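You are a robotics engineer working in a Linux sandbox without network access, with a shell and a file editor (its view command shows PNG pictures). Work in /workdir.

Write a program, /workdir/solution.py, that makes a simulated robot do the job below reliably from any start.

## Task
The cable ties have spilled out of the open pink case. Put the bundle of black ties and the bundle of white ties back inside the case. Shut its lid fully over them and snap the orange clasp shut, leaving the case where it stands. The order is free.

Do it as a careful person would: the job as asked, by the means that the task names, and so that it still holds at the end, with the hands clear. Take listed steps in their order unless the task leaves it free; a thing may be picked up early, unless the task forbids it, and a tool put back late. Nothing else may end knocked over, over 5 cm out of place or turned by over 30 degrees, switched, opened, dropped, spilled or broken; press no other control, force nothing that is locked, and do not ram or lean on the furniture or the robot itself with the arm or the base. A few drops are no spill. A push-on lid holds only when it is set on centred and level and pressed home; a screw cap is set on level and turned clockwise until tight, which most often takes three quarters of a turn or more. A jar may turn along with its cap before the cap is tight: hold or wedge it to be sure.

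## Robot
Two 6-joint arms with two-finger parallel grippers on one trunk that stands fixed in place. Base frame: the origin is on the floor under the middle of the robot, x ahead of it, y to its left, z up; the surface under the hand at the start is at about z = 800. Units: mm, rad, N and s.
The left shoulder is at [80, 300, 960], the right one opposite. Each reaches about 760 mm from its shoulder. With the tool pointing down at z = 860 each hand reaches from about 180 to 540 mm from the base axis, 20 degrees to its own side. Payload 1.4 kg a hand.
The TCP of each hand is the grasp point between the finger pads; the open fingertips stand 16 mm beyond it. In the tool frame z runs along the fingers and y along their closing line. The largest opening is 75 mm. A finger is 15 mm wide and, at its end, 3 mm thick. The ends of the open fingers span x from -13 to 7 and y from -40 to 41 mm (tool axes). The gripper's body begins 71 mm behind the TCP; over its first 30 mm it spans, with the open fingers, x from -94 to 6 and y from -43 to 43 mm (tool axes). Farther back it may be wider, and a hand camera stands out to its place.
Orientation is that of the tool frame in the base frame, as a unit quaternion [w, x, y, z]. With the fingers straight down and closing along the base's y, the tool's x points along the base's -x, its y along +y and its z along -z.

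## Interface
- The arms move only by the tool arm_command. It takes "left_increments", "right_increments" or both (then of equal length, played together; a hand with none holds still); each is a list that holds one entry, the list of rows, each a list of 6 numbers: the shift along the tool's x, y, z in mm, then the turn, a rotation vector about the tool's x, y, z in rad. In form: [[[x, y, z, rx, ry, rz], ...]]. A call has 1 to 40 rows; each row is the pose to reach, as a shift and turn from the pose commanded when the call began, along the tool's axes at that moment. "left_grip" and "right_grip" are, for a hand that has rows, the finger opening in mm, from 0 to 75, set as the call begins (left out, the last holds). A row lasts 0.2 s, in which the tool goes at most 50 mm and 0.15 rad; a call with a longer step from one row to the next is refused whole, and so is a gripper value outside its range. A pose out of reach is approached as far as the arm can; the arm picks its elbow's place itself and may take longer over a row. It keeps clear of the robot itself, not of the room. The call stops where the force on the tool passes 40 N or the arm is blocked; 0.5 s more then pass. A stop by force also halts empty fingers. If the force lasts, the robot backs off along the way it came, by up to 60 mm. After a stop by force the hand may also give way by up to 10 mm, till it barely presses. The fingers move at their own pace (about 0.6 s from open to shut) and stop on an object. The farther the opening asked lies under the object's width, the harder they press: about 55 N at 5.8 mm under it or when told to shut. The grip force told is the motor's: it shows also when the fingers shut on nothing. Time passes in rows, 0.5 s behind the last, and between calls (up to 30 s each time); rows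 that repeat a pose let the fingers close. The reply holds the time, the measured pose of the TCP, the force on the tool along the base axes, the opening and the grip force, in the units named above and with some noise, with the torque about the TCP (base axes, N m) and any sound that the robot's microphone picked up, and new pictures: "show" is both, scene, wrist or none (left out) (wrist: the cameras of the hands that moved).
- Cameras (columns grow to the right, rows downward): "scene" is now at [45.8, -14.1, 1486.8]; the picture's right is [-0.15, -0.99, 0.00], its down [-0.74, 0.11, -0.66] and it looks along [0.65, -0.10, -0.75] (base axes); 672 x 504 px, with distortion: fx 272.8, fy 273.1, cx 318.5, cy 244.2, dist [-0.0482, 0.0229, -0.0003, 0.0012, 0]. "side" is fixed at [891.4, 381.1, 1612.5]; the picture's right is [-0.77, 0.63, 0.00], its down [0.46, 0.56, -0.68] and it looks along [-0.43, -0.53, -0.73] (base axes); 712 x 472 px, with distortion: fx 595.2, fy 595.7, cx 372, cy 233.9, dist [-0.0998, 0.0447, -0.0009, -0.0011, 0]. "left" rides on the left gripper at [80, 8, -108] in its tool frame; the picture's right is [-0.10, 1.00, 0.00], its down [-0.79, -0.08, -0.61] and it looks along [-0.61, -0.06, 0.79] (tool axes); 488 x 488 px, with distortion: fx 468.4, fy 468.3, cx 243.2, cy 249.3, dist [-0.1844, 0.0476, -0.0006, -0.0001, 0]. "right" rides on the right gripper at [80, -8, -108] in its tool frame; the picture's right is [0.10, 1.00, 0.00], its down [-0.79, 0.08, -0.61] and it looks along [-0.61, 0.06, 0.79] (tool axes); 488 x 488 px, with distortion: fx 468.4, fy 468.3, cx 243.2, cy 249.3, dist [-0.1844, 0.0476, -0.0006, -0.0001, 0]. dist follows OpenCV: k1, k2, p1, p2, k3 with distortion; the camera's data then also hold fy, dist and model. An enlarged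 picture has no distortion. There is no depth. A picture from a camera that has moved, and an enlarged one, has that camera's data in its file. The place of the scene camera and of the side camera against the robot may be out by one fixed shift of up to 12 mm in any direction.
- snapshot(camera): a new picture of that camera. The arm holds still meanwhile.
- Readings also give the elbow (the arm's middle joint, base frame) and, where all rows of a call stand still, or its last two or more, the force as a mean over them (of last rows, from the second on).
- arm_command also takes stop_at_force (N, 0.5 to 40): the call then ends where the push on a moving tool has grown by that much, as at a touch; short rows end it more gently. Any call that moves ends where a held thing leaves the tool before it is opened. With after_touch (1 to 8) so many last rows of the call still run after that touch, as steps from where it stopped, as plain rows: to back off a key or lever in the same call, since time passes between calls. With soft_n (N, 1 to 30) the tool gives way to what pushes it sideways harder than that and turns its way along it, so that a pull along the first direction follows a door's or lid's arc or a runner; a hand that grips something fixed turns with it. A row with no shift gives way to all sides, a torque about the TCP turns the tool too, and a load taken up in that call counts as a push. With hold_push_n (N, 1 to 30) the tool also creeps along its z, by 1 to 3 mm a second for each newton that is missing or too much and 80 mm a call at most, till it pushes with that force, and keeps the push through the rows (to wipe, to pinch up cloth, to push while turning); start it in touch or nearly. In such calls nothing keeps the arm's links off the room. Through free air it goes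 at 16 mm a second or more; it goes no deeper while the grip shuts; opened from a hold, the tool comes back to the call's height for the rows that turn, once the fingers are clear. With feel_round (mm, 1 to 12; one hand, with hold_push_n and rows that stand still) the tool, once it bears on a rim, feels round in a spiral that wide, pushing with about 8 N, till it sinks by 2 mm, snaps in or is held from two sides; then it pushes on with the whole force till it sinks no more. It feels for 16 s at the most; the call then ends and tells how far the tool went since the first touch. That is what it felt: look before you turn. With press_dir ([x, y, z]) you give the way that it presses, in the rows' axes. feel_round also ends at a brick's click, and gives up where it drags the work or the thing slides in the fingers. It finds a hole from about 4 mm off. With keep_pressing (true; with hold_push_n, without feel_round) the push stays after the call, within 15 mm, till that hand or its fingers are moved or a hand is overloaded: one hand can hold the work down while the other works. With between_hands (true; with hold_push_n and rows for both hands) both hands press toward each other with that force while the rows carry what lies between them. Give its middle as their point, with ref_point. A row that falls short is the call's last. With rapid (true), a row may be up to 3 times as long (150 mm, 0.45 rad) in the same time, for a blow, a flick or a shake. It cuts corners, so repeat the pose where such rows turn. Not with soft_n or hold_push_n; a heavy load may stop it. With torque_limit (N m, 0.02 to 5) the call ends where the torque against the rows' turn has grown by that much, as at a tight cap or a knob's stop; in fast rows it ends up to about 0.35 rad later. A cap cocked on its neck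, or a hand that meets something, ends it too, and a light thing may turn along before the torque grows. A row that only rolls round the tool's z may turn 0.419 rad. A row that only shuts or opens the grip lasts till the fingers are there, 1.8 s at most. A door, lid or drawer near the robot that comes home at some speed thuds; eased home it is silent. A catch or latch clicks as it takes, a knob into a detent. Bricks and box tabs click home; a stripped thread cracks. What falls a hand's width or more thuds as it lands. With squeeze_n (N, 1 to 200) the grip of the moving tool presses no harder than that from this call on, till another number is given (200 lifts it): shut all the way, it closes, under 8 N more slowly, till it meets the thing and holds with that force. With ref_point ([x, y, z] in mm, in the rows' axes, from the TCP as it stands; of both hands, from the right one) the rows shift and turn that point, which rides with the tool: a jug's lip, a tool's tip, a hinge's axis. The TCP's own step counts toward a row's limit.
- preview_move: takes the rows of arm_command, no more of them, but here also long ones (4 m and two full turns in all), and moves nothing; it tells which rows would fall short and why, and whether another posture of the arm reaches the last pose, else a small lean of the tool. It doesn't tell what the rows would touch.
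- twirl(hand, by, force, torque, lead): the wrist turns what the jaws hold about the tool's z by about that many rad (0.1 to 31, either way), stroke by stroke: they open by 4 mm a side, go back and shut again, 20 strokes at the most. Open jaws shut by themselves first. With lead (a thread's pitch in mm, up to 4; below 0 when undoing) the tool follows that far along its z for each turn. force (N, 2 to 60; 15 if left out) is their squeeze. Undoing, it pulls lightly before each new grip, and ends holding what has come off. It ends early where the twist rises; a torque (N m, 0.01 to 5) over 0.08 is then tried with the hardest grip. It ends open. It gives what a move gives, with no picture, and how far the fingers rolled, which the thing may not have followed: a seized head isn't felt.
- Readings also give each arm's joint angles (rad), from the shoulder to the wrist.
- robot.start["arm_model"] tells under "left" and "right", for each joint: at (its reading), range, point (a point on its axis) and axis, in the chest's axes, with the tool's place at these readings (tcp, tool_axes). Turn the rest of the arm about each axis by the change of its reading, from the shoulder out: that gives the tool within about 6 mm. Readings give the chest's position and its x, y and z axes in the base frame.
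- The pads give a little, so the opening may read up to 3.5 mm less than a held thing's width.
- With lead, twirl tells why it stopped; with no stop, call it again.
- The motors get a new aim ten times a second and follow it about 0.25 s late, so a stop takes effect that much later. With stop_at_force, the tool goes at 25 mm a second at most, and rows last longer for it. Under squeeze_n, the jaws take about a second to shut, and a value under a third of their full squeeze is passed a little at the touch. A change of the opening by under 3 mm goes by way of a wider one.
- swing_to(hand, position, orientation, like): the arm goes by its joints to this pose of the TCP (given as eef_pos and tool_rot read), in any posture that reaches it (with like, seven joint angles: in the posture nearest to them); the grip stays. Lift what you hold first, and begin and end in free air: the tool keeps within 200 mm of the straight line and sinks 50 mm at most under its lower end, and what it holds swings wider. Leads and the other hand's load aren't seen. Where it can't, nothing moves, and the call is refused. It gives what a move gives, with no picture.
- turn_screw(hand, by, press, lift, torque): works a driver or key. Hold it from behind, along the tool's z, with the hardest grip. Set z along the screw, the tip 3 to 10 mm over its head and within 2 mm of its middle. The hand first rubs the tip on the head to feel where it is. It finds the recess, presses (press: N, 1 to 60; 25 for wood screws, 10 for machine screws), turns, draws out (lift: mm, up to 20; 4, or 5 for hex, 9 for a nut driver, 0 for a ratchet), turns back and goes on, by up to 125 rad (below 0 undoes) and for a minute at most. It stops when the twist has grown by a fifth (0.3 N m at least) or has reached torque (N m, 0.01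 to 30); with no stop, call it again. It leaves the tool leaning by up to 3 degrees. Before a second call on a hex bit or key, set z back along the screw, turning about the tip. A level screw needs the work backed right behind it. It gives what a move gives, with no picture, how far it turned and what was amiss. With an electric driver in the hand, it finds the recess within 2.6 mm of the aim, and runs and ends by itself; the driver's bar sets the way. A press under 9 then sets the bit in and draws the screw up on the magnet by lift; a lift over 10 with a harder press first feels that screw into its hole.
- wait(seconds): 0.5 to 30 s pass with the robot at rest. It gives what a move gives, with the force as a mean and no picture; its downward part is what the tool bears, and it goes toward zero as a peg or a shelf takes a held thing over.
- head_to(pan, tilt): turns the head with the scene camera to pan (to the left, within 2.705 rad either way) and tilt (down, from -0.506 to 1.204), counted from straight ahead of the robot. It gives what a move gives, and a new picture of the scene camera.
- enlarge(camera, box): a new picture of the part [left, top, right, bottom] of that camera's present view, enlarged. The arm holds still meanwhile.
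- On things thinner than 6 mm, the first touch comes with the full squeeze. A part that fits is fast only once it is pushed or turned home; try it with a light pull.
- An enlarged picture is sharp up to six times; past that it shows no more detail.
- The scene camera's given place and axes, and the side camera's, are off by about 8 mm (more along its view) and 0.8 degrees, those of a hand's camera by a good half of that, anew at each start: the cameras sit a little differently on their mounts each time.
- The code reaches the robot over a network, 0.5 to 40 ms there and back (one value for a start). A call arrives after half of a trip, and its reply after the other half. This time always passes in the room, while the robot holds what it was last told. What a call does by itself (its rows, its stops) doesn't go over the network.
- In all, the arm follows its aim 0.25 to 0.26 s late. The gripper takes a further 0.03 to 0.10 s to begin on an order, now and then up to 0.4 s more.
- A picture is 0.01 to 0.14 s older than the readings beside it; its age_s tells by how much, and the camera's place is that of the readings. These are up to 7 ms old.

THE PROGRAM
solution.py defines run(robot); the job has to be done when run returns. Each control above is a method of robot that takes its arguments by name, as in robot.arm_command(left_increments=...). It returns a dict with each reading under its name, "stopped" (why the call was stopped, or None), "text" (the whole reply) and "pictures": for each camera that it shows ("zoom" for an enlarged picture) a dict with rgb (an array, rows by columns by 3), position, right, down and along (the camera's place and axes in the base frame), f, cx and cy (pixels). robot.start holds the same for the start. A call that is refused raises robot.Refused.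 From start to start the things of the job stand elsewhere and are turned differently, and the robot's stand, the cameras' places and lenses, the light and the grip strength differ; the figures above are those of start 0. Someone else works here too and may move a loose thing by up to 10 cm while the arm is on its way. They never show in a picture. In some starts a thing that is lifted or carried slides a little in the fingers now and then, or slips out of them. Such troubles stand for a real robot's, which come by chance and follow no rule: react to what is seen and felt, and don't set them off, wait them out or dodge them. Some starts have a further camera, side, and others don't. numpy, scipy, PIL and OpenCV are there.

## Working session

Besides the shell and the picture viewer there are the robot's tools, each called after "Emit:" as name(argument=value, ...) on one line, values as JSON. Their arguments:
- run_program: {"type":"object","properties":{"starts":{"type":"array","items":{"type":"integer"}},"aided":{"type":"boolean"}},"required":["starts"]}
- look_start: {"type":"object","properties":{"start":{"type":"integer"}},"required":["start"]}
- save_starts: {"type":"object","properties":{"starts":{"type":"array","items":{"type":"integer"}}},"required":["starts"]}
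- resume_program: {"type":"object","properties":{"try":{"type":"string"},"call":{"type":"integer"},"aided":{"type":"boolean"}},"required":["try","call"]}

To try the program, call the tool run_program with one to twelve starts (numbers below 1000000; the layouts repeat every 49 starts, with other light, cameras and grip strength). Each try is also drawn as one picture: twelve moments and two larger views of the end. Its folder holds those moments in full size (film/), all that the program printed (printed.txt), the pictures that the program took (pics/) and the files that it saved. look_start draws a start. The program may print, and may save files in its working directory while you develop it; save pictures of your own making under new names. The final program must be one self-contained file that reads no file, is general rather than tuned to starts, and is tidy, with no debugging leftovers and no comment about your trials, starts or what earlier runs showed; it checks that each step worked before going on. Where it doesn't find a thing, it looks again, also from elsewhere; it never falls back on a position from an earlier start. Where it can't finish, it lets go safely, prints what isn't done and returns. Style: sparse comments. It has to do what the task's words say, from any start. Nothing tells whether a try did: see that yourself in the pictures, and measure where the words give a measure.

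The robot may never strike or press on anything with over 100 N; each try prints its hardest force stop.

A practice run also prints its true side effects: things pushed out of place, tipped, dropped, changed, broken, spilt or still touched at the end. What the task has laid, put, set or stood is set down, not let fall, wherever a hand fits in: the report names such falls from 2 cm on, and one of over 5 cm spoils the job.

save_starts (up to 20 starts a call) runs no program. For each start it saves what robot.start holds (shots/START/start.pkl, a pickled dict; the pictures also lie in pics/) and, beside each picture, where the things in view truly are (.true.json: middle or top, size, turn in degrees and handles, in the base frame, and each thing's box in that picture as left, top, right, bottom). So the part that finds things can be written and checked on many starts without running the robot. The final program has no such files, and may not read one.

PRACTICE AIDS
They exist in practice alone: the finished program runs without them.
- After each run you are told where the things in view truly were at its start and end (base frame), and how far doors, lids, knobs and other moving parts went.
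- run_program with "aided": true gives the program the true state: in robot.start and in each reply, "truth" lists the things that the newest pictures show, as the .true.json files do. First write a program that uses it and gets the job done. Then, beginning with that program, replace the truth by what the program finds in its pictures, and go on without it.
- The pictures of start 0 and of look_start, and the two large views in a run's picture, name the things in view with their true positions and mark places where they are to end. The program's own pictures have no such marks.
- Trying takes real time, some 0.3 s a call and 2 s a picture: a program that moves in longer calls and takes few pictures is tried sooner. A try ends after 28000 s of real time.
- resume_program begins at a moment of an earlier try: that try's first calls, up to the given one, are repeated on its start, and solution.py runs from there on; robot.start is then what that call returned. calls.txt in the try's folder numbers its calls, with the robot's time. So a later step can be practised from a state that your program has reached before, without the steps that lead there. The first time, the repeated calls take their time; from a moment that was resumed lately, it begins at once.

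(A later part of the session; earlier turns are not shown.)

```bash
cd /workdir; cat vision.py
```

```text
import copy
import cv2
import numpy as np
from kin import *


def solve(residual, sigma, scales=(None,), steps=6):
    """Gauss-Newton for offsets from zero with priors sigma; gives them and their covariance.
    Each scale narrows what counts as an inlier; without one, all residuals count and have a spread of 1."""
    sigma = np.asarray(sigma, float)
    x = np.zeros(len(sigma))
    nudges = np.diag(np.clip(sigma, 1e-3, 1.0) * 0.01)
    for scale in scales:
        for _ in range(steps):
            r = residual(x)
            J = np.stack([(residual(x + n) - r) / n.sum() if s else 0 * r for n, s in zip(nudges, sigma)], 1)
            w = 1 / (1 + (r / scale) ** 2) ** 2 / scale ** 2 if scale else np.ones(len(r))
            prior = np.maximum(sigma, 1e-6) ** -2
            cov = np.linalg.inv(J.T @ (J * w[:, None]) + np.diag(prior))
            step = -cov @ (J.T @ (w * r) + prior * x)
            x = x + step
            if np.abs(J @ step).mean() < 0.03 * (scale or 1):
                break
    return x, cov


def sample(image, uv):
    uv = uv.astype(np.float32)
    return cv2.remap(image.astype(np.float32), uv[..., 0], uv[..., 1], cv2.INTER_LINEAR)


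def ramp(v, low, high):
    return np.clip((v - low) / (high - low), 0, 1)


class View:
    """A picture with its camera, and its pixels sorted by colour."""

    def __init__(self, pic):
        self.rgb = cv2.GaussianBlur(pic['rgb'].astype(np.float32), (0, 0), 0.7)
        self.size = np.array(self.rgb.shape[1::-1])
        self.p = np.array(pic['position'], float)
        self.R = Rot.from_matrix(np.array([pic['right'], pic['down'], pic['along']], float).T).as_matrix()
        self.K = np.array([[pic['f'], 0, pic['cx']], [0, pic.get('fy', pic['f']), pic['cy']], [0, 0, 1]])
        self.dist = np.array(pic.get('dist', np.zeros(5)), float)
        self.hidden = np.zeros(self.rgb.shape[:2], np.uint8)
        r, g, b = np.moveaxis(self.rgb, -1, 0)
        total = r + g + b + 15
        self.blueness, self.redness, self.yellowness = (b - r) / total, (r - g) / total, (g - b) / total
        self.blue = (self.blueness > 0.125) & (b > g)
        self.warm = (self.redness > 0.06) & (self.blueness < -0.02) & (r > 50)
        self.orange = self.warm & (self.yellowness > 0.08)
        self.light = total / (np.median(total[self.blue]) if self.blue.sum() > 500 else 330)

    def moved(self, turn, shift):
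        other = copy.copy(self)
        other.R, other.p = turn @ self.R, self.p + shift
        return other

    def flat(self, uv):
        uv = np.asarray(uv, float).reshape(-1, 1, 2)
        if not len(uv):
            return np.zeros((0, 2))
        return cv2.undistortPointsIter(uv, self.K, self.dist, None, None, (3, 20, 1e-8)).reshape(-1, 2)

    def pixels(self, points):
        c = (np.asarray(points, float) - self.p) @ self.R
        n = c[..., :2] / np.maximum(c[..., 2:], 1.0)
        r2 = np.minimum(dot(n, n), 1.0 if self.dist[0] < -0.12 else 4.0)[..., None]
        k1, k2, p1, p2, k3 = self.dist
        n = n * (1 + r2 * (k1 + r2 * (k2 + r2 * k3)) + 2 * (n @ [p2, p1])[..., None]) + r2 * [p2, p1]
        return np.clip(n * self.K[[0, 1], [0, 1]] + self.K[:2, 2], -9000, 9000)

    def on_plane(self, uv, z):
        n = self.flat(uv)
        rays = np.c_[n, np.ones(len(n))] @ self.R.T
        return self.p + rays * ((z - self.p[2]) / np.minimum(rays[:, 2:], -0.05))

    def hide(self, solids, grow=9):
        mask = np.zeros_like(self.hidden)
        for v in solids:
            cv2.fillConvexPoly(mask, cv2.convexHull(self.pixels(v).astype(np.int32)), 1)
        self.hidden = self.hidden | cv2.dilate(mask, np.ones((grow, grow), np.uint8))


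def outline(view, inside, outside, channel):
    """Sub-pixel points where the one mask borders on the other."""
    mask = cv2.morphologyEx(inside.astype(np.uint8), cv2.MORPH_OPEN, np.ones((3, 3), np.uint8))
    rings = [c[:, 0] for c in cv2.findContours(mask, cv2.RETR_LIST, cv2.CHAIN_APPROX_NONE)[0] if len(c) > 60]
    if not rings:
        return np.zeros((0, 2))
    uv = np.concatenate(rings)
    uv = uv[::max(2, len(uv) // 900)]
    soft = cv2.GaussianBlur(mask.astype(np.float32), (0, 0), 1.5)
    normal = -unit(np.stack([cv2.Sobel(soft, -1, *d)[uv[:, 1], uv[:, 0]] for d in ((1, 0), (0, 1))], -1))
    t = np.arange(-4, 4.1, 0.5)
    across = uv[:, None] + normal[:, None] * t[:, None]
    good = (sample(outside, across)[:, -2:].min(1) > 0.5) & (sample(mask, across)[:, 0] > 0.5)
    good &= view.hidden[uv[:, 1], uv[:, 0]] == 0
    drop = np.maximum(-np.diff(sample(channel, across), axis=1), 0) ** 2
    offset = drop @ (t[1:] - 0.25) / (drop.sum(1) + 1e-6)
    return view.flat((uv + normal * offset[:, None])[good])


def outside_by(solids, R, t, points):
    """Signed distance of picture points from the joint silhouette of convex solids."""
    best = np.full(len(points), np.inf)
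    for v in solids:
        c = v @ R.T + t
        n = c[:, :2] / np.maximum(c[:, 2:], 5)
        hull = n[cv2.convexHull((n * 1000).astype(np.float32), returnPoints=False)[:, 0]]
        edge = np.roll(hull, -1, 0) - hull
        normal = unit(edge[:, ::-1] * [1, -1])
        best = np.minimum(best, (points @ normal.T - dot(hull, normal)).max(1))
    return best


def block(xs, ys, zs):
    return np.array([(x, y, z) for x in xs for y in ys for z in zs], float)


def slab(half_x, half_y, zs, radius, bevels):
    a = np.linspace(0, np.pi / 2, 4)
    layers = ((zs[0], bevels[0]), (zs[0] + bevels[0], 0), (zs[1] - bevels[1], 0), (zs[1], bevels[1]))
    return np.concatenate([np.c_[sx * (half_x - radius + (radius - inset) * np.cos(a)),
                                 sy * (half_y - radius + (radius - inset) * np.sin(a)), z + 0 * a]
                           for z, inset in layers for sx in (-1, 1) for sy in (-1, 1)])


class Case:
    """The case's own frame: origin on the table under its middle, x toward the clasp, y toward the lid's hinge."""
    HINGE = np.array([0.0, 58.0, 36.0])
    PIVOT = np.array([98.0, 0.0, 16.0])
    LID_OPEN, CLASP_OPEN = np.radians([110, 70])
    BODY = [slab(95, 55, (0, 36), 12, (4.7, 1.3)), block((-64, -36), (56, 60), (34, 38)),
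            block((36, 64), (56, 60), (34, 38))]
    LID = [slab(96.5, 56.5, (36.4, 44.6), 3.4, (1.7, 1.7)), block((-17.5, 17.5), (-68.5, -50), (38.6, 43.4)),
           block((90, 103.6), (-14.8, 14.8), (37.4, 42.1))]
    CLASP = [block((96, 100), (-16, 16), (14, 18)), block((98, 108), (-12.7, 12.7), (18.8, 19.6)),
             block((105.5, 107.8), (-12.6, 12.6), (19.6, 47)), block((98.4, 111.6), (-12.7, 12.7), (43.6, 47))]

    def __init__(self, xy, yaw, lid=LID_OPEN, clasp=CLASP_OPEN):
        self.p, self.yaw, self.lid, self.clasp = np.array([xy[0], xy[1], TABLE]), yaw, lid, clasp
        self.R = rot([0, 0, yaw])

    def changed(self, x):
        return Case(self.p[:2] + x[:2], self.yaw + x[2], self.lid + x[3], self.clasp + x[4])

    def world(self, v):
        return np.asarray(v, float) @ self.R.T + self.p

    def local(self, v):
        return (v - self.p) @ self.R

    def on_lid(self, v, angle=None):
        turn = rot([-(self.lid if angle is None else angle), 0, 0])
        return self.world((np.asarray(v, float) - self.HINGE) @ turn.T + self.HINGE)

    def on_clasp(self, v, angle=None):
        turn = rot(np.multiply.outer(self.clasp if angle is None else angle, [0, 1, 0]))
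        return self.world((turn @ (np.asarray(v, float) - self.PIVOT)[..., None])[..., 0] + self.PIVOT)

    def pink(self):
        return [self.world(v) for v in self.BODY] + [self.on_lid(v) for v in self.LID]

    def orange(self):
        return [self.on_clasp(v) for v in self.CLASP]


class Fit:
    """The case's outline fitted to a picture. camera: how far its turn and place may be off; loose: likewise the
    case's place, turn, lid and clasp. Holds the corrected view and case, and how much outline (mm) agrees."""

    def __init__(self, view, case, camera, loose, scales=(12, 4, 1.2)):
        r, g, b = np.moveaxis(view.rgb, -1, 0)
        rim = outline(view, view.warm, view.blue, r - b)
        seam = outline(view, view.orange, view.warm & ~view.orange, g - b)
        distance = np.linalg.norm(case.p - view.p)

        def residual(x):
            seen, c = view.moved(rot(x[:3]), x[3:6]), case.changed(x[6:])
            R, t = seen.R.T, -seen.R.T @ seen.p
            clasp = outside_by(c.orange(), R, t, np.r_[rim, seam])
            return distance * np.r_[np.minimum(outside_by(c.pink(), R, t, rim), clasp[:len(rim)]), clasp[len(rim):]]

        near = np.abs(residual(np.zeros(11))) < 6 * scales[0]
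        rim, seam = rim[near[:len(rim)]], seam[near[len(rim):]]
        self.view, self.case, self.length, self.share = view, case, 0, 0.0
        if len(rim) >= 30:
            sigma = [camera[0]] * 3 + [camera[1]] * 3 + [loose[0], *loose]
            x, cov = solve(residual, sigma, scales)
            others = [x[10], *np.linspace(0, Case.CLASP_OPEN, 15) - case.clasp]
            best = others[np.argmin([np.minimum(np.abs(residual(np.r_[x[:10], a])), 3).sum() for a in others])]
            if abs(best - x[10]) > 0.1:
                case = case.changed([0, 0, 0, 0, best])
                x, cov = solve(residual, sigma, scales)
            miss = np.abs(residual(x))[:len(rim)]
            self.view, self.case, self.cov = view.moved(rot(x[:3]), x[3:6]), case.changed(x[6:]), cov
            self.length = 4 * len(np.unique(np.floor(rim[miss < 1.5] * distance / 4), axis=0))
            self.share = (miss < 1.5).sum() / max(1, (miss < 25).sum())
        self.good = self.length > 170 and self.share > 0.55


def guess_cases(view, lids):
    """Rough poses of the case, best first, from the largest pink patch."""
    pink = view.warm & (view.yellowness < 0.04) & (view.light > 0.45)
    pink = cv2.morphologyEx(pink.astype(np.uint8), cv2.MORPH_OPEN, np.ones((5, 5), np.uint8))
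    count, labels, stats, _ = cv2.connectedComponentsWithStats(cv2.dilate(pink, np.ones((11, 11), np.uint8)))
    if count < 2:
        return []
    patch = (labels == 1 + np.argmax(stats[1:, 4])) & (pink > 0)
    middle = view.on_plane(np.argwhere(patch).mean(0)[::-1], TABLE + 40)[0]
    clasp = cv2.morphologyEx(view.orange.astype(np.uint8), cv2.MORPH_OPEN, np.ones((3, 3), np.uint8)) > 0

    def drawn(solids):
        blank = copy.copy(view)
        blank.hidden = np.zeros_like(view.hidden)
        blank.hide(solids, 1)
        return (blank.hidden > 0) & (view.hidden == 0)

    found = []
    for lid in lids:
        for yaw in np.radians(np.arange(0, 360, 10)):
            case = Case(middle, yaw, lid)
            for _ in range(2):
                mask = drawn(case.pink())
                if mask.any():
                    shift = middle - view.on_plane(np.argwhere(mask).mean(0)[::-1], TABLE + 40)[0]
                    case = Case(case.p + shift, yaw, lid)
            mask = drawn(case.pink())
            reach = drawn([case.world(block((90, 135), (-25, 25), (0, 45)))])
            found.append(((mask & patch).sum() / (mask | patch).sum() + 0.05 * ((reach & clasp).sum() > 15), case))
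    return [c for score, c in sorted(found, key=lambda f: -f[0]) if score > 0.4]


FINGER_RIM = np.array([(7.7, 6.5, -5), (7.7, 2.7, 16), (7.7, 0, 16), (-3, 0, 16), (-21, 0, -4)])


def fingertips(view, tcp, R, gap):
    """Where the two fingertips show in a hand camera's picture; None if they do not stand out."""
    grad = np.stack([cv2.Sobel(view.rgb, -1, 1, 0), cv2.Sobel(view.rgb, -1, 0, 1)], -1) / 8
    shifts = np.stack(np.meshgrid(np.arange(-45, 46.0), np.arange(-45, 46.0)), -1)
    found = []
    for side in (-1, 1):
        corners = view.pixels(tcp + ((FINGER_RIM + [0, gap / 2, 0]) * [1, side, 1]) @ R.T)
        score, count = 0, 0
        for a, b in zip(corners, corners[1:]):
            normal = unit((b - a)[::-1] * [1, -1])
            strength = np.tanh(np.linalg.norm(grad @ normal, axis=-1) / 25)
            strength -= 0.5 * np.tanh(np.linalg.norm(grad @ unit(b - a), axis=-1) / 25)
            for uv in np.linspace(a, b, int(np.linalg.norm(b - a) / 2) + 3)[1:-1]:
                score, count = score + sample(strength, shifts + uv), count + 1
        fine = cv2.resize(score / count, None, fx=5, fy=5, interpolation=cv2.INTER_CUBIC)
        if fine.max() < 0.3:
            return None
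        found.append(corners[2] + (np.array(np.unravel_index(fine.argmax(), fine.shape))[::-1] - 2) / 5 - 45)
    return view.flat(found)


class Bundle:
    HALF, HEIGHT = 69.5, 12.0

    def __init__(self, p, yaw, score=1.0):
        self.p, self.yaw, self.score = np.array(p, float), yaw, score
        self.axis = np.array([np.cos(yaw), np.sin(yaw), 0])

    def points(self, n=7):
        return self.p + np.linspace(-self.HALF, self.HALF, n)[:, None] * self.axis


def bundle_kernel(yaw, cell):
    g = np.arange(-round(88 / cell), round(88 / cell) + 1) * cell
    x, y = np.meshgrid(g, g)
    s, t = np.abs(x * np.cos(yaw) + y * np.sin(yaw)), np.abs(y * np.cos(yaw) - x * np.sin(yaw))
    out = np.maximum(t - (5.0 + 7.5 * s / Bundle.HALF), s - Bundle.HALF)
    inner, ring = ramp(out, 1, -1), ramp(out, 1, 5) * ramp(out, 14, 10)
    return (inner / inner.sum() - ring / ring.sum()).astype(np.float32) / 2


def find_bundle(view, colour, centre, radius, z=TABLE + 6, allowed=None):
    """The best match for a bundle of that colour lying level at height z within radius of centre."""
    grey = ramp(view.blueness, 0.19, 0.11) * ramp(np.abs(view.redness), 0.11, 0.07) * ramp(view.yellowness, 0.2, 0.1)
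    like = grey * (ramp(view.light, 0.75, 0.5) if colour == 'black' else ramp(view.light, 0.85, 1.15))
    evidence = (2 * like - 1) * (view.hidden == 0)

    def match(middle, reach, cell, yaws, allowed=None):
        n, rim = int(reach / cell), round(88 / cell)
        g = np.arange(-n - rim, n + rim + 1) * cell
        grid = np.stack([*np.meshgrid(g + middle[0], g + middle[1]), np.full((len(g),) * 2, z)], -1)
        blur = 0.4 * cell * view.K[0, 0] / np.linalg.norm(np.r_[middle[:2], z] - view.p)
        top = sample(cv2.GaussianBlur(evidence, (0, 0), blur), view.pixels(grid))
        grid = grid[rim:-rim, rim:-rim]
        scores = np.stack([cv2.matchTemplate(top, bundle_kernel(a, cell), cv2.TM_CCORR) for a in yaws])
        if allowed:
            scores[:, ~allowed(grid)] = -1
        k, i, j = np.unravel_index(scores.argmax(), scores.shape)
        return Bundle(grid[i, j], yaws[k], scores.max())

    rough = match(centre, radius, 3.0, np.radians(np.arange(0, 180, 6)), allowed)
    return match(rough.p, 9, 1.0, rough.yaw + np.radians(np.arange(-6, 6.1, 1)))
```

```bash
cd /workdir; cat kin.py arm.py world.py
```

```text
import copy
import numpy as np
from scipy.spatial.transform import Rotation as Rot

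TABLE = 800.0
UP = np.array([0.0, 0.0, 1.0])
DOWN_TOOL = np.diag([-1.0, 1.0, -1.0])
JOINTS = [0, 1, 3, 4, 5, 6]


def rot(v):
    return Rot.from_rotvec(np.reshape(v, (-1, 3))).as_matrix().reshape(*np.shape(v), 3)


def rotvec(R):
    return Rot.from_matrix(R).as_rotvec()


def unit(v):
    v = np.asarray(v, float)
    return v / np.maximum(np.linalg.norm(v, axis=-1, keepdims=True), 1e-9)


def wrap(a):
    return (a + np.pi) % (2 * np.pi) - np.pi


def dot(a, b):
    return (a * b).sum(-1)


class Kinematics:
    """Closed-form kinematics of one arm, with its lengths taken from the robot's own model."""

    def __init__(self, start, side):
        m = start['arm_model'][side]
        pts = np.array(m['point'], float)[JOINTS] + start['chest position']
        axes = unit(np.array(m['axis'], float)[JOINTS])
        at = np.array(m['at'])[JOINTS]
        self.low, self.high = np.array(m['range'])[JOINTS].T
        self.sign = np.sign(axes[0, 2])
        self.base = np.r_[pts[0, :2], pts[1, 2]]
        self.shoulder = np.linalg.norm(pts[1, :2] - pts[0, :2])
        self.upper, self.fore = np.linalg.norm(np.diff(pts[1:4], axis=0), axis=1)
        wrist = pts[5] + axes[5] * dot(pts[4] - pts[5], axes[5])
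        self.link = np.linalg.norm(wrist - pts[3])
        self.wrist = np.array(m['tool_axes']) @ (wrist - m['tcp'] - start['chest position'])
        self.bend = at[2] - np.arccos(dot(unit(pts[2] - pts[1]), unit(pts[3] - pts[2])))
        self.offset = np.zeros(6)

    def adjusted(self, x):
        other = copy.copy(self)
        other.offset, other.upper, other.fore, other.base = x[:6], self.upper + x[6], self.fore + x[7], self.base + x[8:11]
        return other

    def forward(self, q):
        """TCP, tool axes, and the elbow, forearm end and wrist points."""
        q = q + self.offset
        az = self.sign * q[..., 0]
        out = np.stack([np.cos(az), np.sin(az), 0 * az], -1)
        n = np.cross(UP, out)

        def way(pitch):
            return out * np.sin(pitch)[..., None] + UP * np.cos(pitch)[..., None]

        elbow = self.base + self.shoulder * out + self.upper * way(q[..., 1])
        end = elbow + self.fore * way(q[..., 1] + q[..., 2] - self.bend)
        link = way(q[..., 1] + q[..., 2] + q[..., 3])
        wrist = end + self.link * link
        swing = (self.sign * (q[..., 4] - np.pi / 2))[..., None]
        roll = (self.sign * q[..., 5])[..., None]
        z = link * np.cos(swing) - n * np.sin(swing)
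        x0 = np.cross(n, link)
        x = x0 * np.cos(roll) + np.cross(z, x0) * np.sin(roll)
        R = np.stack([x, np.cross(z, x), z], -1)
        return wrist - R @ self.wrist, R, np.stack([elbow, end, wrist], -2)

    def inverse(self, p, R):
        """Joint angles, and the room (rad) left to the nearest limit; below 0 is out of reach."""
        w = p + R @ self.wrist - self.base
        az = np.arctan2(w[..., 1], w[..., 0])
        out = np.stack([np.cos(az), np.sin(az), 0 * az], -1)
        n = np.cross(UP, out)
        x, z = np.broadcast_to(R[..., 0], w.shape), np.broadcast_to(R[..., 2], w.shape)
        side = np.clip(dot(z, n), -1, 1)
        link = unit(z - n * side[..., None])
        x0 = np.cross(n, link)
        roll = np.arctan2(dot(x, np.cross(z, x0)), dot(x, x0))
        end = w - self.link * link
        r, h = dot(end, out) - self.shoulder, end[..., 2]
        c = (r * r + h * h - self.upper ** 2 - self.fore ** 2) / (2 * self.upper * self.fore)
        elbow = np.arccos(np.clip(c, -1, 1))
        q2 = np.arctan2(r, h) - np.arctan2(self.fore * np.sin(elbow), self.upper + self.fore * np.cos(elbow))
        q3 = elbow + self.bend
        q4 = wrap(np.arctan2(dot(link, out), link[..., 2]) - q2 - q3)
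        q = np.stack([self.sign * az, q2, q3, q4, np.pi / 2 - self.sign * np.arcsin(side), self.sign * roll], -1)
        q = q - self.offset
        room = np.minimum(q - self.low, self.high - q).min(-1) - 0.05
        return q, np.minimum(room, np.where(c < 1, elbow - max(self.offset[2], 0), 1 - c) - 0.33)
import numpy as np
from vision import *


def between(a, b, shift, turn):
    """Poses on the straight way from pose a to pose b, without a."""
    d, w = b[0] - a[0], rotvec(a[1].T @ b[1])
    n = int(np.ceil(max(1, np.linalg.norm(d) / shift, np.linalg.norm(w) / turn)))
    t = np.arange(1, n + 1)[:, None] / n
    return a[0] + t * d, a[1] @ rot(t * w)


class Arm:
    """One arm. Its model takes joint readings to poses over the table; its camera keeps that model calibrated."""
    PLAY = np.radians([0.18, 0.62, 0.45, 0.33, 0.22, 0.26])
    GIVE = np.array([1, 1, 1, 2.5, 5, 5])
    # Joint offsets, two link lengths, the shoulder's place, the camera's turn and shift on its mount.
    SPREAD = np.r_[np.radians([1.5, 1.5, 1.5, 3.5, 1.5, 3]), 4, 4, 15, 15, 3, [0.005] * 3, [4] * 3]
    DRIFT = np.r_[np.radians([0, 0.05, 0.05, 0.15, 0.1, 0.1]), 0, 0, 0.3, 0.3, 0.8, [0] * 6]

    def __init__(self, robot, side):
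        self.robot, self.side = robot, side
        self.model = self.nominal = Kinematics(robot.start, side)
        self.errors, self.cov, self.looks = np.zeros(17), np.diag(self.SPREAD ** 2), 0
        self.take(robot.start)
        self.restart()
        self.held = self.source = None

    def take(self, reply):
        self.reply = reply
        self.q = np.array(reply[self.side + '_joint angles'])[JOINTS]
        self.read = self.nominal.forward(self.q)[:2]
        self.gap = reply[self.side + '_finger_gap']

    def restart(self):
        self.aim, self.sent, self.lead, self.trim = self.q, self.q, np.zeros(6), np.zeros(6)

    def pose(self, q=None):
        return self.model.forward(self.q if q is None else q)[:2]

    def steps(self, a, b, shift, turn):
        """Joint vectors from a to b, without a, between which the tool moves no more than shift and turn."""
        p, R, _ = self.nominal.forward(np.linspace(a, b, 9))
        shifts = np.linalg.norm(np.diff(p, axis=0), axis=1) / shift
        turns = np.linalg.norm(rotvec(R[:-1].swapaxes(1, 2) @ R[1:]), axis=1) / turn
        return np.linspace(a, b, 1 + int(np.ceil(8 * max(*shifts, *turns, 0.01))))[1:]

    def send(self, qs, grip=None, **options):
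        """Plays joint vectors as rows. False where the arm was stopped on the way."""
        qs = np.concatenate([self.steps(a, b, 47, 0.14) for a, b in zip([self.sent, *qs], qs)])
        for part in np.split(qs, range(40, len(qs), 40)):
            (p0, R0, _), (p, R, _) = self.nominal.forward(self.sent), self.nominal.forward(part)
            call = dict(options, **{self.side + '_increments': [np.c_[(p - p0) @ R0, rotvec(R0.T @ R)].tolist()]})
            if grip is not None:
                call[self.side + '_grip'] = grip
            self.take(self.robot.arm_command(**call))
            self.sent = part[-1]
            if self.reply['stopped'] or any('out of reach' in key for key in self.reply):
                self.restart()
                return False
        return True

    def follow(self, path, pace=34, **options):
        """Goes through joint vectors, each joint sent a little ahead to make up for its friction."""
        rows = []
        for q in path:
            for step in self.steps(self.aim, q, pace, min(pace / 200, 0.11)):
                self.lead = np.clip(self.lead + np.clip(2.3 * (step - self.aim), -self.PLAY, self.PLAY), -self.PLAY, self.PLAY)
                self.aim = step
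                rows.append(step + self.lead + self.trim)
        return self.send(rows, **options)

    def line(self, p, R=None, **options):
        here = self.pose(self.aim)
        q, room = self.model.inverse(*between(here, (p, here[1] if R is None else R), 36, 0.11))
        return room.min() > -0.1 and self.follow(q, **options)

    def miss(self):
        return self.pose(self.aim)[0] - self.pose()[0]

    def jacobian(self):
        return (self.pose(self.q + 1e-3 * np.eye(6))[0] - self.pose()[0]) / 1e-3

    def press(self, depth):
        """Aims that much lower in the way that the joints give, so that the push goes straight down."""
        J = self.jacobian()
        give = self.GIVE * J[:, 2]
        return self.follow([self.aim - depth * give / (give @ J[:, 2])], pace=3)

    def correct(self, gain):
        """Trims the next commands by the smallest joint changes that would cancel the TCP's present miss."""
        J = self.jacobian()
        change = gain * J @ np.linalg.solve(J.T @ J + 900 * np.eye(3), np.clip(self.miss(), -7, 7))
        self.trim = np.clip(self.trim + change, -0.02, 0.02)
        self.lead = np.clip(self.lead + 1.5 * change, -self.PLAY, self.PLAY)

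    def settle(self, tries=3):
        for _ in range(tries):
            if np.linalg.norm(self.miss()) > 1.8:
                self.correct(0.6)
                self.follow([self.aim])

    def lift(self, height=50):
        """Raises the hand; at the edge of its reach it also draws it in."""
        p, R = self.pose()
        inward = unit((self.model.base - p) * [1, 1, 0])
        for draw in (0, 0.2, 0.5, 1):
            goal = p + height * (UP + draw * inward)
            if self.model.inverse(goal, R)[1] > -0.1:
                return self.line(goal, R, pace=25)
        return False

    def grip(self, gap):
        self.follow([self.aim] * 2, grip=gap)

    def placed(self, view, errors):
        """The hand camera's view, moved to where the model says the camera is."""
        p, R, _ = self.nominal.adjusted(errors).forward(self.q)
        place = p + R @ (self.read[1].T @ (view.p - self.read[0]) + errors[14:])
        return view.moved(R @ rot(errors[11:14]) @ self.read[1].T, place - view.p)

    def update(self, residual, slack=()):
        """Kalman step on the model's errors and on further offsets with spread slack. Gives a surprise score,
        those offsets, and a function that adopts the result."""
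        root = np.linalg.cholesky(self.cov + np.diag(self.DRIFT ** 2))
        u, cov = solve(lambda u: residual(self.errors + root @ u[:17], u[17:] * slack), np.ones(17 + len(slack)))
        errors = self.errors + root @ u[:17]

        def adopt():
            self.errors, self.cov, self.model = errors, root @ cov[:17, :17] @ root.T, self.nominal.adjusted(errors)

        return dot(u, u) + (residual(errors, u[17:] * slack) ** 2).sum(), u[17:] * slack, adopt

    def learn_mount(self, view):
        seen = fingertips(view, *self.read, self.gap) if self.gap > 60 else None
        if seen is not None:
            tips = (FINGER_RIM[2] + [0, self.gap / 2, 0]) * [[1, -1, 1], [1, 1, 1]]

            def residual(errors, _):
                (p, R, _), camera = self.nominal.adjusted(errors).forward(self.q), self.placed(view, errors)
                c = (p + tips @ R.T - camera.p) @ camera.R
                return ((c[:, :2] / c[:, 2:] - seen) * view.K[0, 0]).ravel() / 1.5

            surprise, _, adopt = self.update(residual)
            if surprise < 20:
                adopt()

    def learn_case(self, view, fit, slack):
        """Matches the model to a fit of the case in this hand's picture; gives the case where it then stands."""
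        white = np.linalg.inv(np.linalg.cholesky(fit.cov[:6, :6] * 6))

        def residual(errors, x):
            camera, case = self.placed(view, errors), fit.case.changed(np.r_[x, 0, 0])
            return white @ np.r_[rotvec(fit.case.R @ case.R.T @ camera.R @ fit.view.R.T),
                                 fit.case.world(case.local(camera.p)) - fit.view.p]

        for spread in (slack, 60):
            surprise, x, adopt = self.update(residual, np.array([1, 1, 0.005]) * spread)
            if surprise < 40:
                adopt()
                self.looks += 1
                return fit.case.changed(np.r_[x, 0, 0])
        return None
import copy
import cv2
import numpy as np
from scipy import ndimage
from scipy.spatial.distance import cdist
from vision import *

# Balls (x, y, z, radius) in tool axes; a finger's y counts outward from its pad.
FINGER_BALLS = np.array([(x, r, z, r) for z, r, xs in (
    (14.5, 1.5, (-2, 6)), (7, 2.5, (-8, -1, 5)), (-3, 3.5, (-16, -6, 4)), (-15, 4.5, (-25, -11, 3)),
    (-30, 6, (-38, -18, 2)), (-48, 8, (-58, -30, 0)), (-63, 9, (-85, -58, -30, -2))) for x in xs])
BODY_BALLS = np.array([(x, y, -86, 17) for x in (-80, -44, -8) for y in (-28, 0, 28)]
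                      + [(-44, 0, z, 34) for z in (-115, -140, -166)] + [(20, 0, -112, 9), (50, 0, -112, 9)])
FINGERS = 2 * len(FINGER_BALLS)
COARSE = np.r_[0:FINGERS:5, FINGERS:FINGERS + len(BODY_BALLS) + 6]


def hand_balls(side, gap):
    fingers = [(FINGER_BALLS + [0, gap / 2, 0, 0]) * [1, s, 1, 1] for s in (-1, 1)]
    return np.concatenate([*fingers, BODY_BALLS, [(85, 8 if side == 'left' else -8, -113, 16)]])


def arm_balls(arm, q, gap, held=None):
    """Middles and radii of balls that cover the hand, the arm's links and what is held, with a margin."""
    p, R, joints = arm.model.forward(q)
    hand = hand_balls(arm.side, gap)
    links = np.array([(0, 0.5, 0.5), (0, 1, 0), (0.25, 0.75, 0), (0.5, 0.5, 0), (1, 0, 0)]) @ joints
    middles = [p[..., None, :] + hand[:, :3] @ R.swapaxes(-1, -2), links]
    radii = [hand[:, 3] + 0.04 * (16 - hand[:, 2]), [48] * 5]
    if held is not None:
        middles.append(p[..., None, :] + held @ R.swapaxes(-1, -2))
        radii.append([4] * held.shape[-2])
    return np.concatenate(middles, -2), np.concatenate(radii)


def swept(arm, qs, gap):
    balls, radii = arm_balls(arm, np.atleast_2d(qs), gap)
    return balls[:, COARSE].reshape(-1, 3), np.tile(radii[COARSE], len(balls))


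def box_distance(v, low, high):
    d = np.maximum(np.subtract(low, v), v - high)
    return np.sqrt((np.maximum(d, 0) ** 2).sum(-1)) + np.minimum(d.max(-1), 0)


def disc(radius):
    return cv2.getStructuringElement(cv2.MORPH_ELLIPSE, (2 * radius + 1,) * 2)


class Room:
    """Distances to whatever else stands on the table, bounded by its outline in a picture from above."""
    CELL, CORNER, SHAPE = 7.0, np.array([140.0, -700.0, TABLE]), (120, 200, 56)

    def __init__(self, view):
        ground = self.CORNER + self.CELL * np.moveaxis(np.indices((*self.SHAPE[:2], 1)), 0, -1)[:, :, 0]
        levels = self.CELL * np.arange(self.SHAPE[2])

        def below(mask, z=0):
            return (sample(mask, view.pixels(ground + z * UP)) > 0.5).astype(np.uint8)

        def opened(mask, radius):
            return cv2.morphologyEx(mask, cv2.MORPH_OPEN, disc(radius))

        blue = opened(below(view.blue), 2)
        table = np.maximum.accumulate(cv2.fillConvexPoly(blue, cv2.convexHull(cv2.findNonZero(blue)), 1), axis=0)
        taken = below(~view.blue & (view.hidden == 0)) & cv2.dilate(cv2.erode(table, disc(1)), np.ones((1, 61), np.uint8))
        pale = cv2.morphologyEx(below(~view.blue & ~view.warm & (view.light > 1.2)), cv2.MORPH_CLOSE, disc(2))
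        solid = opened(taken & ~cv2.dilate(opened(pale, 4), disc(3)), 1)
        # The foot of a large thing lies in shadow and mirrors the table's blue.
        dim = ~view.blue | (view.light < 0.55)
        foot = cv2.dilate(solid & cv2.dilate(opened(solid, 8), disc(12)), disc(4))
        solid |= foot & below(dim & (view.hidden == 0), levels[2])
        for ring in cv2.findContours(solid, cv2.RETR_EXTERNAL, cv2.CHAIN_APPROX_SIMPLE)[0]:
            solid |= cv2.fillConvexPoly(np.zeros_like(solid), cv2.convexHull(ring), 1) & below(view.hidden)
        depth = self.CELL * cv2.distanceTransform(solid, cv2.DIST_L2, 5)
        cap = np.minimum(5 * cv2.dilate(depth, disc(6)), 165 + np.maximum(depth - 60, 0))
        self.height = 12.0 * taken
        columns = view.pixels(ground[solid > 0][:, None] + levels[:, None] * UP)
        hull = (sample(cv2.morphologyEx(dim.astype(np.uint8), cv2.MORPH_CLOSE, disc(3)), columns) > 0.5) | (levels < 14)
        self.height[solid > 0] = np.minimum(cap[solid > 0], self.CELL * np.logical_and.accumulate(hull, 1).sum(1))
        self.build(depth)

    def build(self, depth):
        levels = self.CELL * np.arange(self.SHAPE[2])
        empty = levels >= self.height[..., None]
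        self.field = self.CELL * (ndimage.distance_transform_edt(empty) - 0.5)
        self.field[~empty] = -np.minimum(depth[..., None], self.height[..., None] - levels)[~empty]

    def distance(self, v):
        return ndimage.map_coordinates(self.field, np.moveaxis((v - self.CORNER) / self.CELL, -1, 0), order=1, mode='nearest')


def case_distances(case, v, lid=None, clasp=None):
    """Distances from the case's body, its lid and its clasp; the angles may be arrays."""
    v = case.local(v)
    body = np.maximum(box_distance(v, (-95, -55, 0), (95, 55, 36)), -box_distance(v, (-92, -52, -99), (92, 52, 999)))

    def undo(centre, i, angle):
        d, c, s = v - centre, np.cos(angle), np.sin(angle)
        turned = d.copy()
        turned[..., i], turned[..., 2] = c * d[..., i] - s * d[..., 2], s * d[..., i] + c * d[..., 2]
        return turned + centre

    on_lid = undo(Case.HINGE, 1, case.lid if lid is None else lid)
    on_clasp = undo(Case.PIVOT, 0, case.clasp if clasp is None else clasp)
    return (body, np.min([box_distance(on_lid, b.min(0), b.max(0)) for b in Case.LID], 0),
            np.min([box_distance(on_clasp, b.min(0), b.max(0)) for b in Case.CLASP[2:]], 0))


class World:
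    def __init__(self, room, case):
        self.room, self.case, self.bundles, self.other = room, case, {}, None

    def beside(self, arm, p, R):
        """This world with that arm standing in it at all those poses."""
        world = copy.copy(self)
        world.other = swept(arm, arm.model.inverse(p, R)[0], 0)
        return world

    def from_other(self, v):
        middles, sizes = self.other
        return (cdist(v.reshape(-1, 3), middles) - sizes).min(1).reshape(v.shape[:-1])

    def crowding(self, arm, q, gap, held=None, touch='', skip=None, **angles):
        """By how many mm the arm comes too near anything. held: points that ride with the tool; touch: the parts of
        the case that the fingers may meet; skip: the bundle that does not count."""
        held = arm.held if held is None else held
        balls, radii = arm_balls(arm, q, gap, held)
        finger = np.arange(len(radii)) < FINGERS
        low = finger | (np.arange(len(radii)) >= len(radii) - (0 if held is None else held.shape[-2]))
        near = np.minimum(self.room.distance(balls), balls[..., 2] - TABLE + 12 * low)
        for name, d in zip(('body', 'lid', 'clasp'), case_distances(self.case, balls, **angles)):
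            near = np.minimum(near, d + 12 * finger * (name in touch))
        for colour, b in self.bundles.items():
            if colour != skip:
                near = np.minimum(near, box_distance((balls - b.p) @ rot([0, 0, b.yaw]), (-70, -13, -6), (70, 13, 6)) + 4)
        if self.other is not None:
            near[..., COARSE] = np.minimum(near[..., COARSE], self.from_other(balls[..., COARSE, :]) - 26)
        return (radii - near).max(-1)

    def shortfall(self, arm, p, R, gap, **options):
        """For each path of poses, the worst lack of clearance or reach in mm; below zero there is room to spare."""
        q, room = arm.model.inverse(p, R)
        lack = -200 * room.min(-1)
        near = lack < 60
        options = {k: v[near] if isinstance(v, np.ndarray) and len(v) == len(near) else v for k, v in options.items()}
        lack[~near] += 60
        lack[near] = np.maximum(lack[near], 0) + np.maximum(self.crowding(arm, q[near], gap, **options).max(-1), np.minimum(lack[near], 0))
        return lack


def strain(lack):
    return 0.4 * np.maximum(lack + 8, 0) + 3 * np.maximum(lack, 0)


def search(spans, cost, first=2000, rounds=5, seed=None):
    """The cheapest point found in a box, by random trials that gather round the best ones."""
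    rng = np.random.default_rng(0)
    low, high = np.array(spans, float).T
    x = rng.uniform(low, high, (first, len(low)))
    if seed is not None:
        x[0] = seed
    c = cost(x)
    for k in range(rounds):
        best = np.argsort(c)[:max(4, 32 >> k)]
        step = rng.normal(size=(400, len(low))) * (rng.random((400, len(low))) < 0.5) * (high - low) * 0.15 * 0.65 ** k
        trial = np.clip(x[rng.choice(best, 400)] + step, low, high)
        x, c = np.r_[x[best], trial], np.r_[c[best], cost(trial)]
    return x[c.argmin()], c.min()
```

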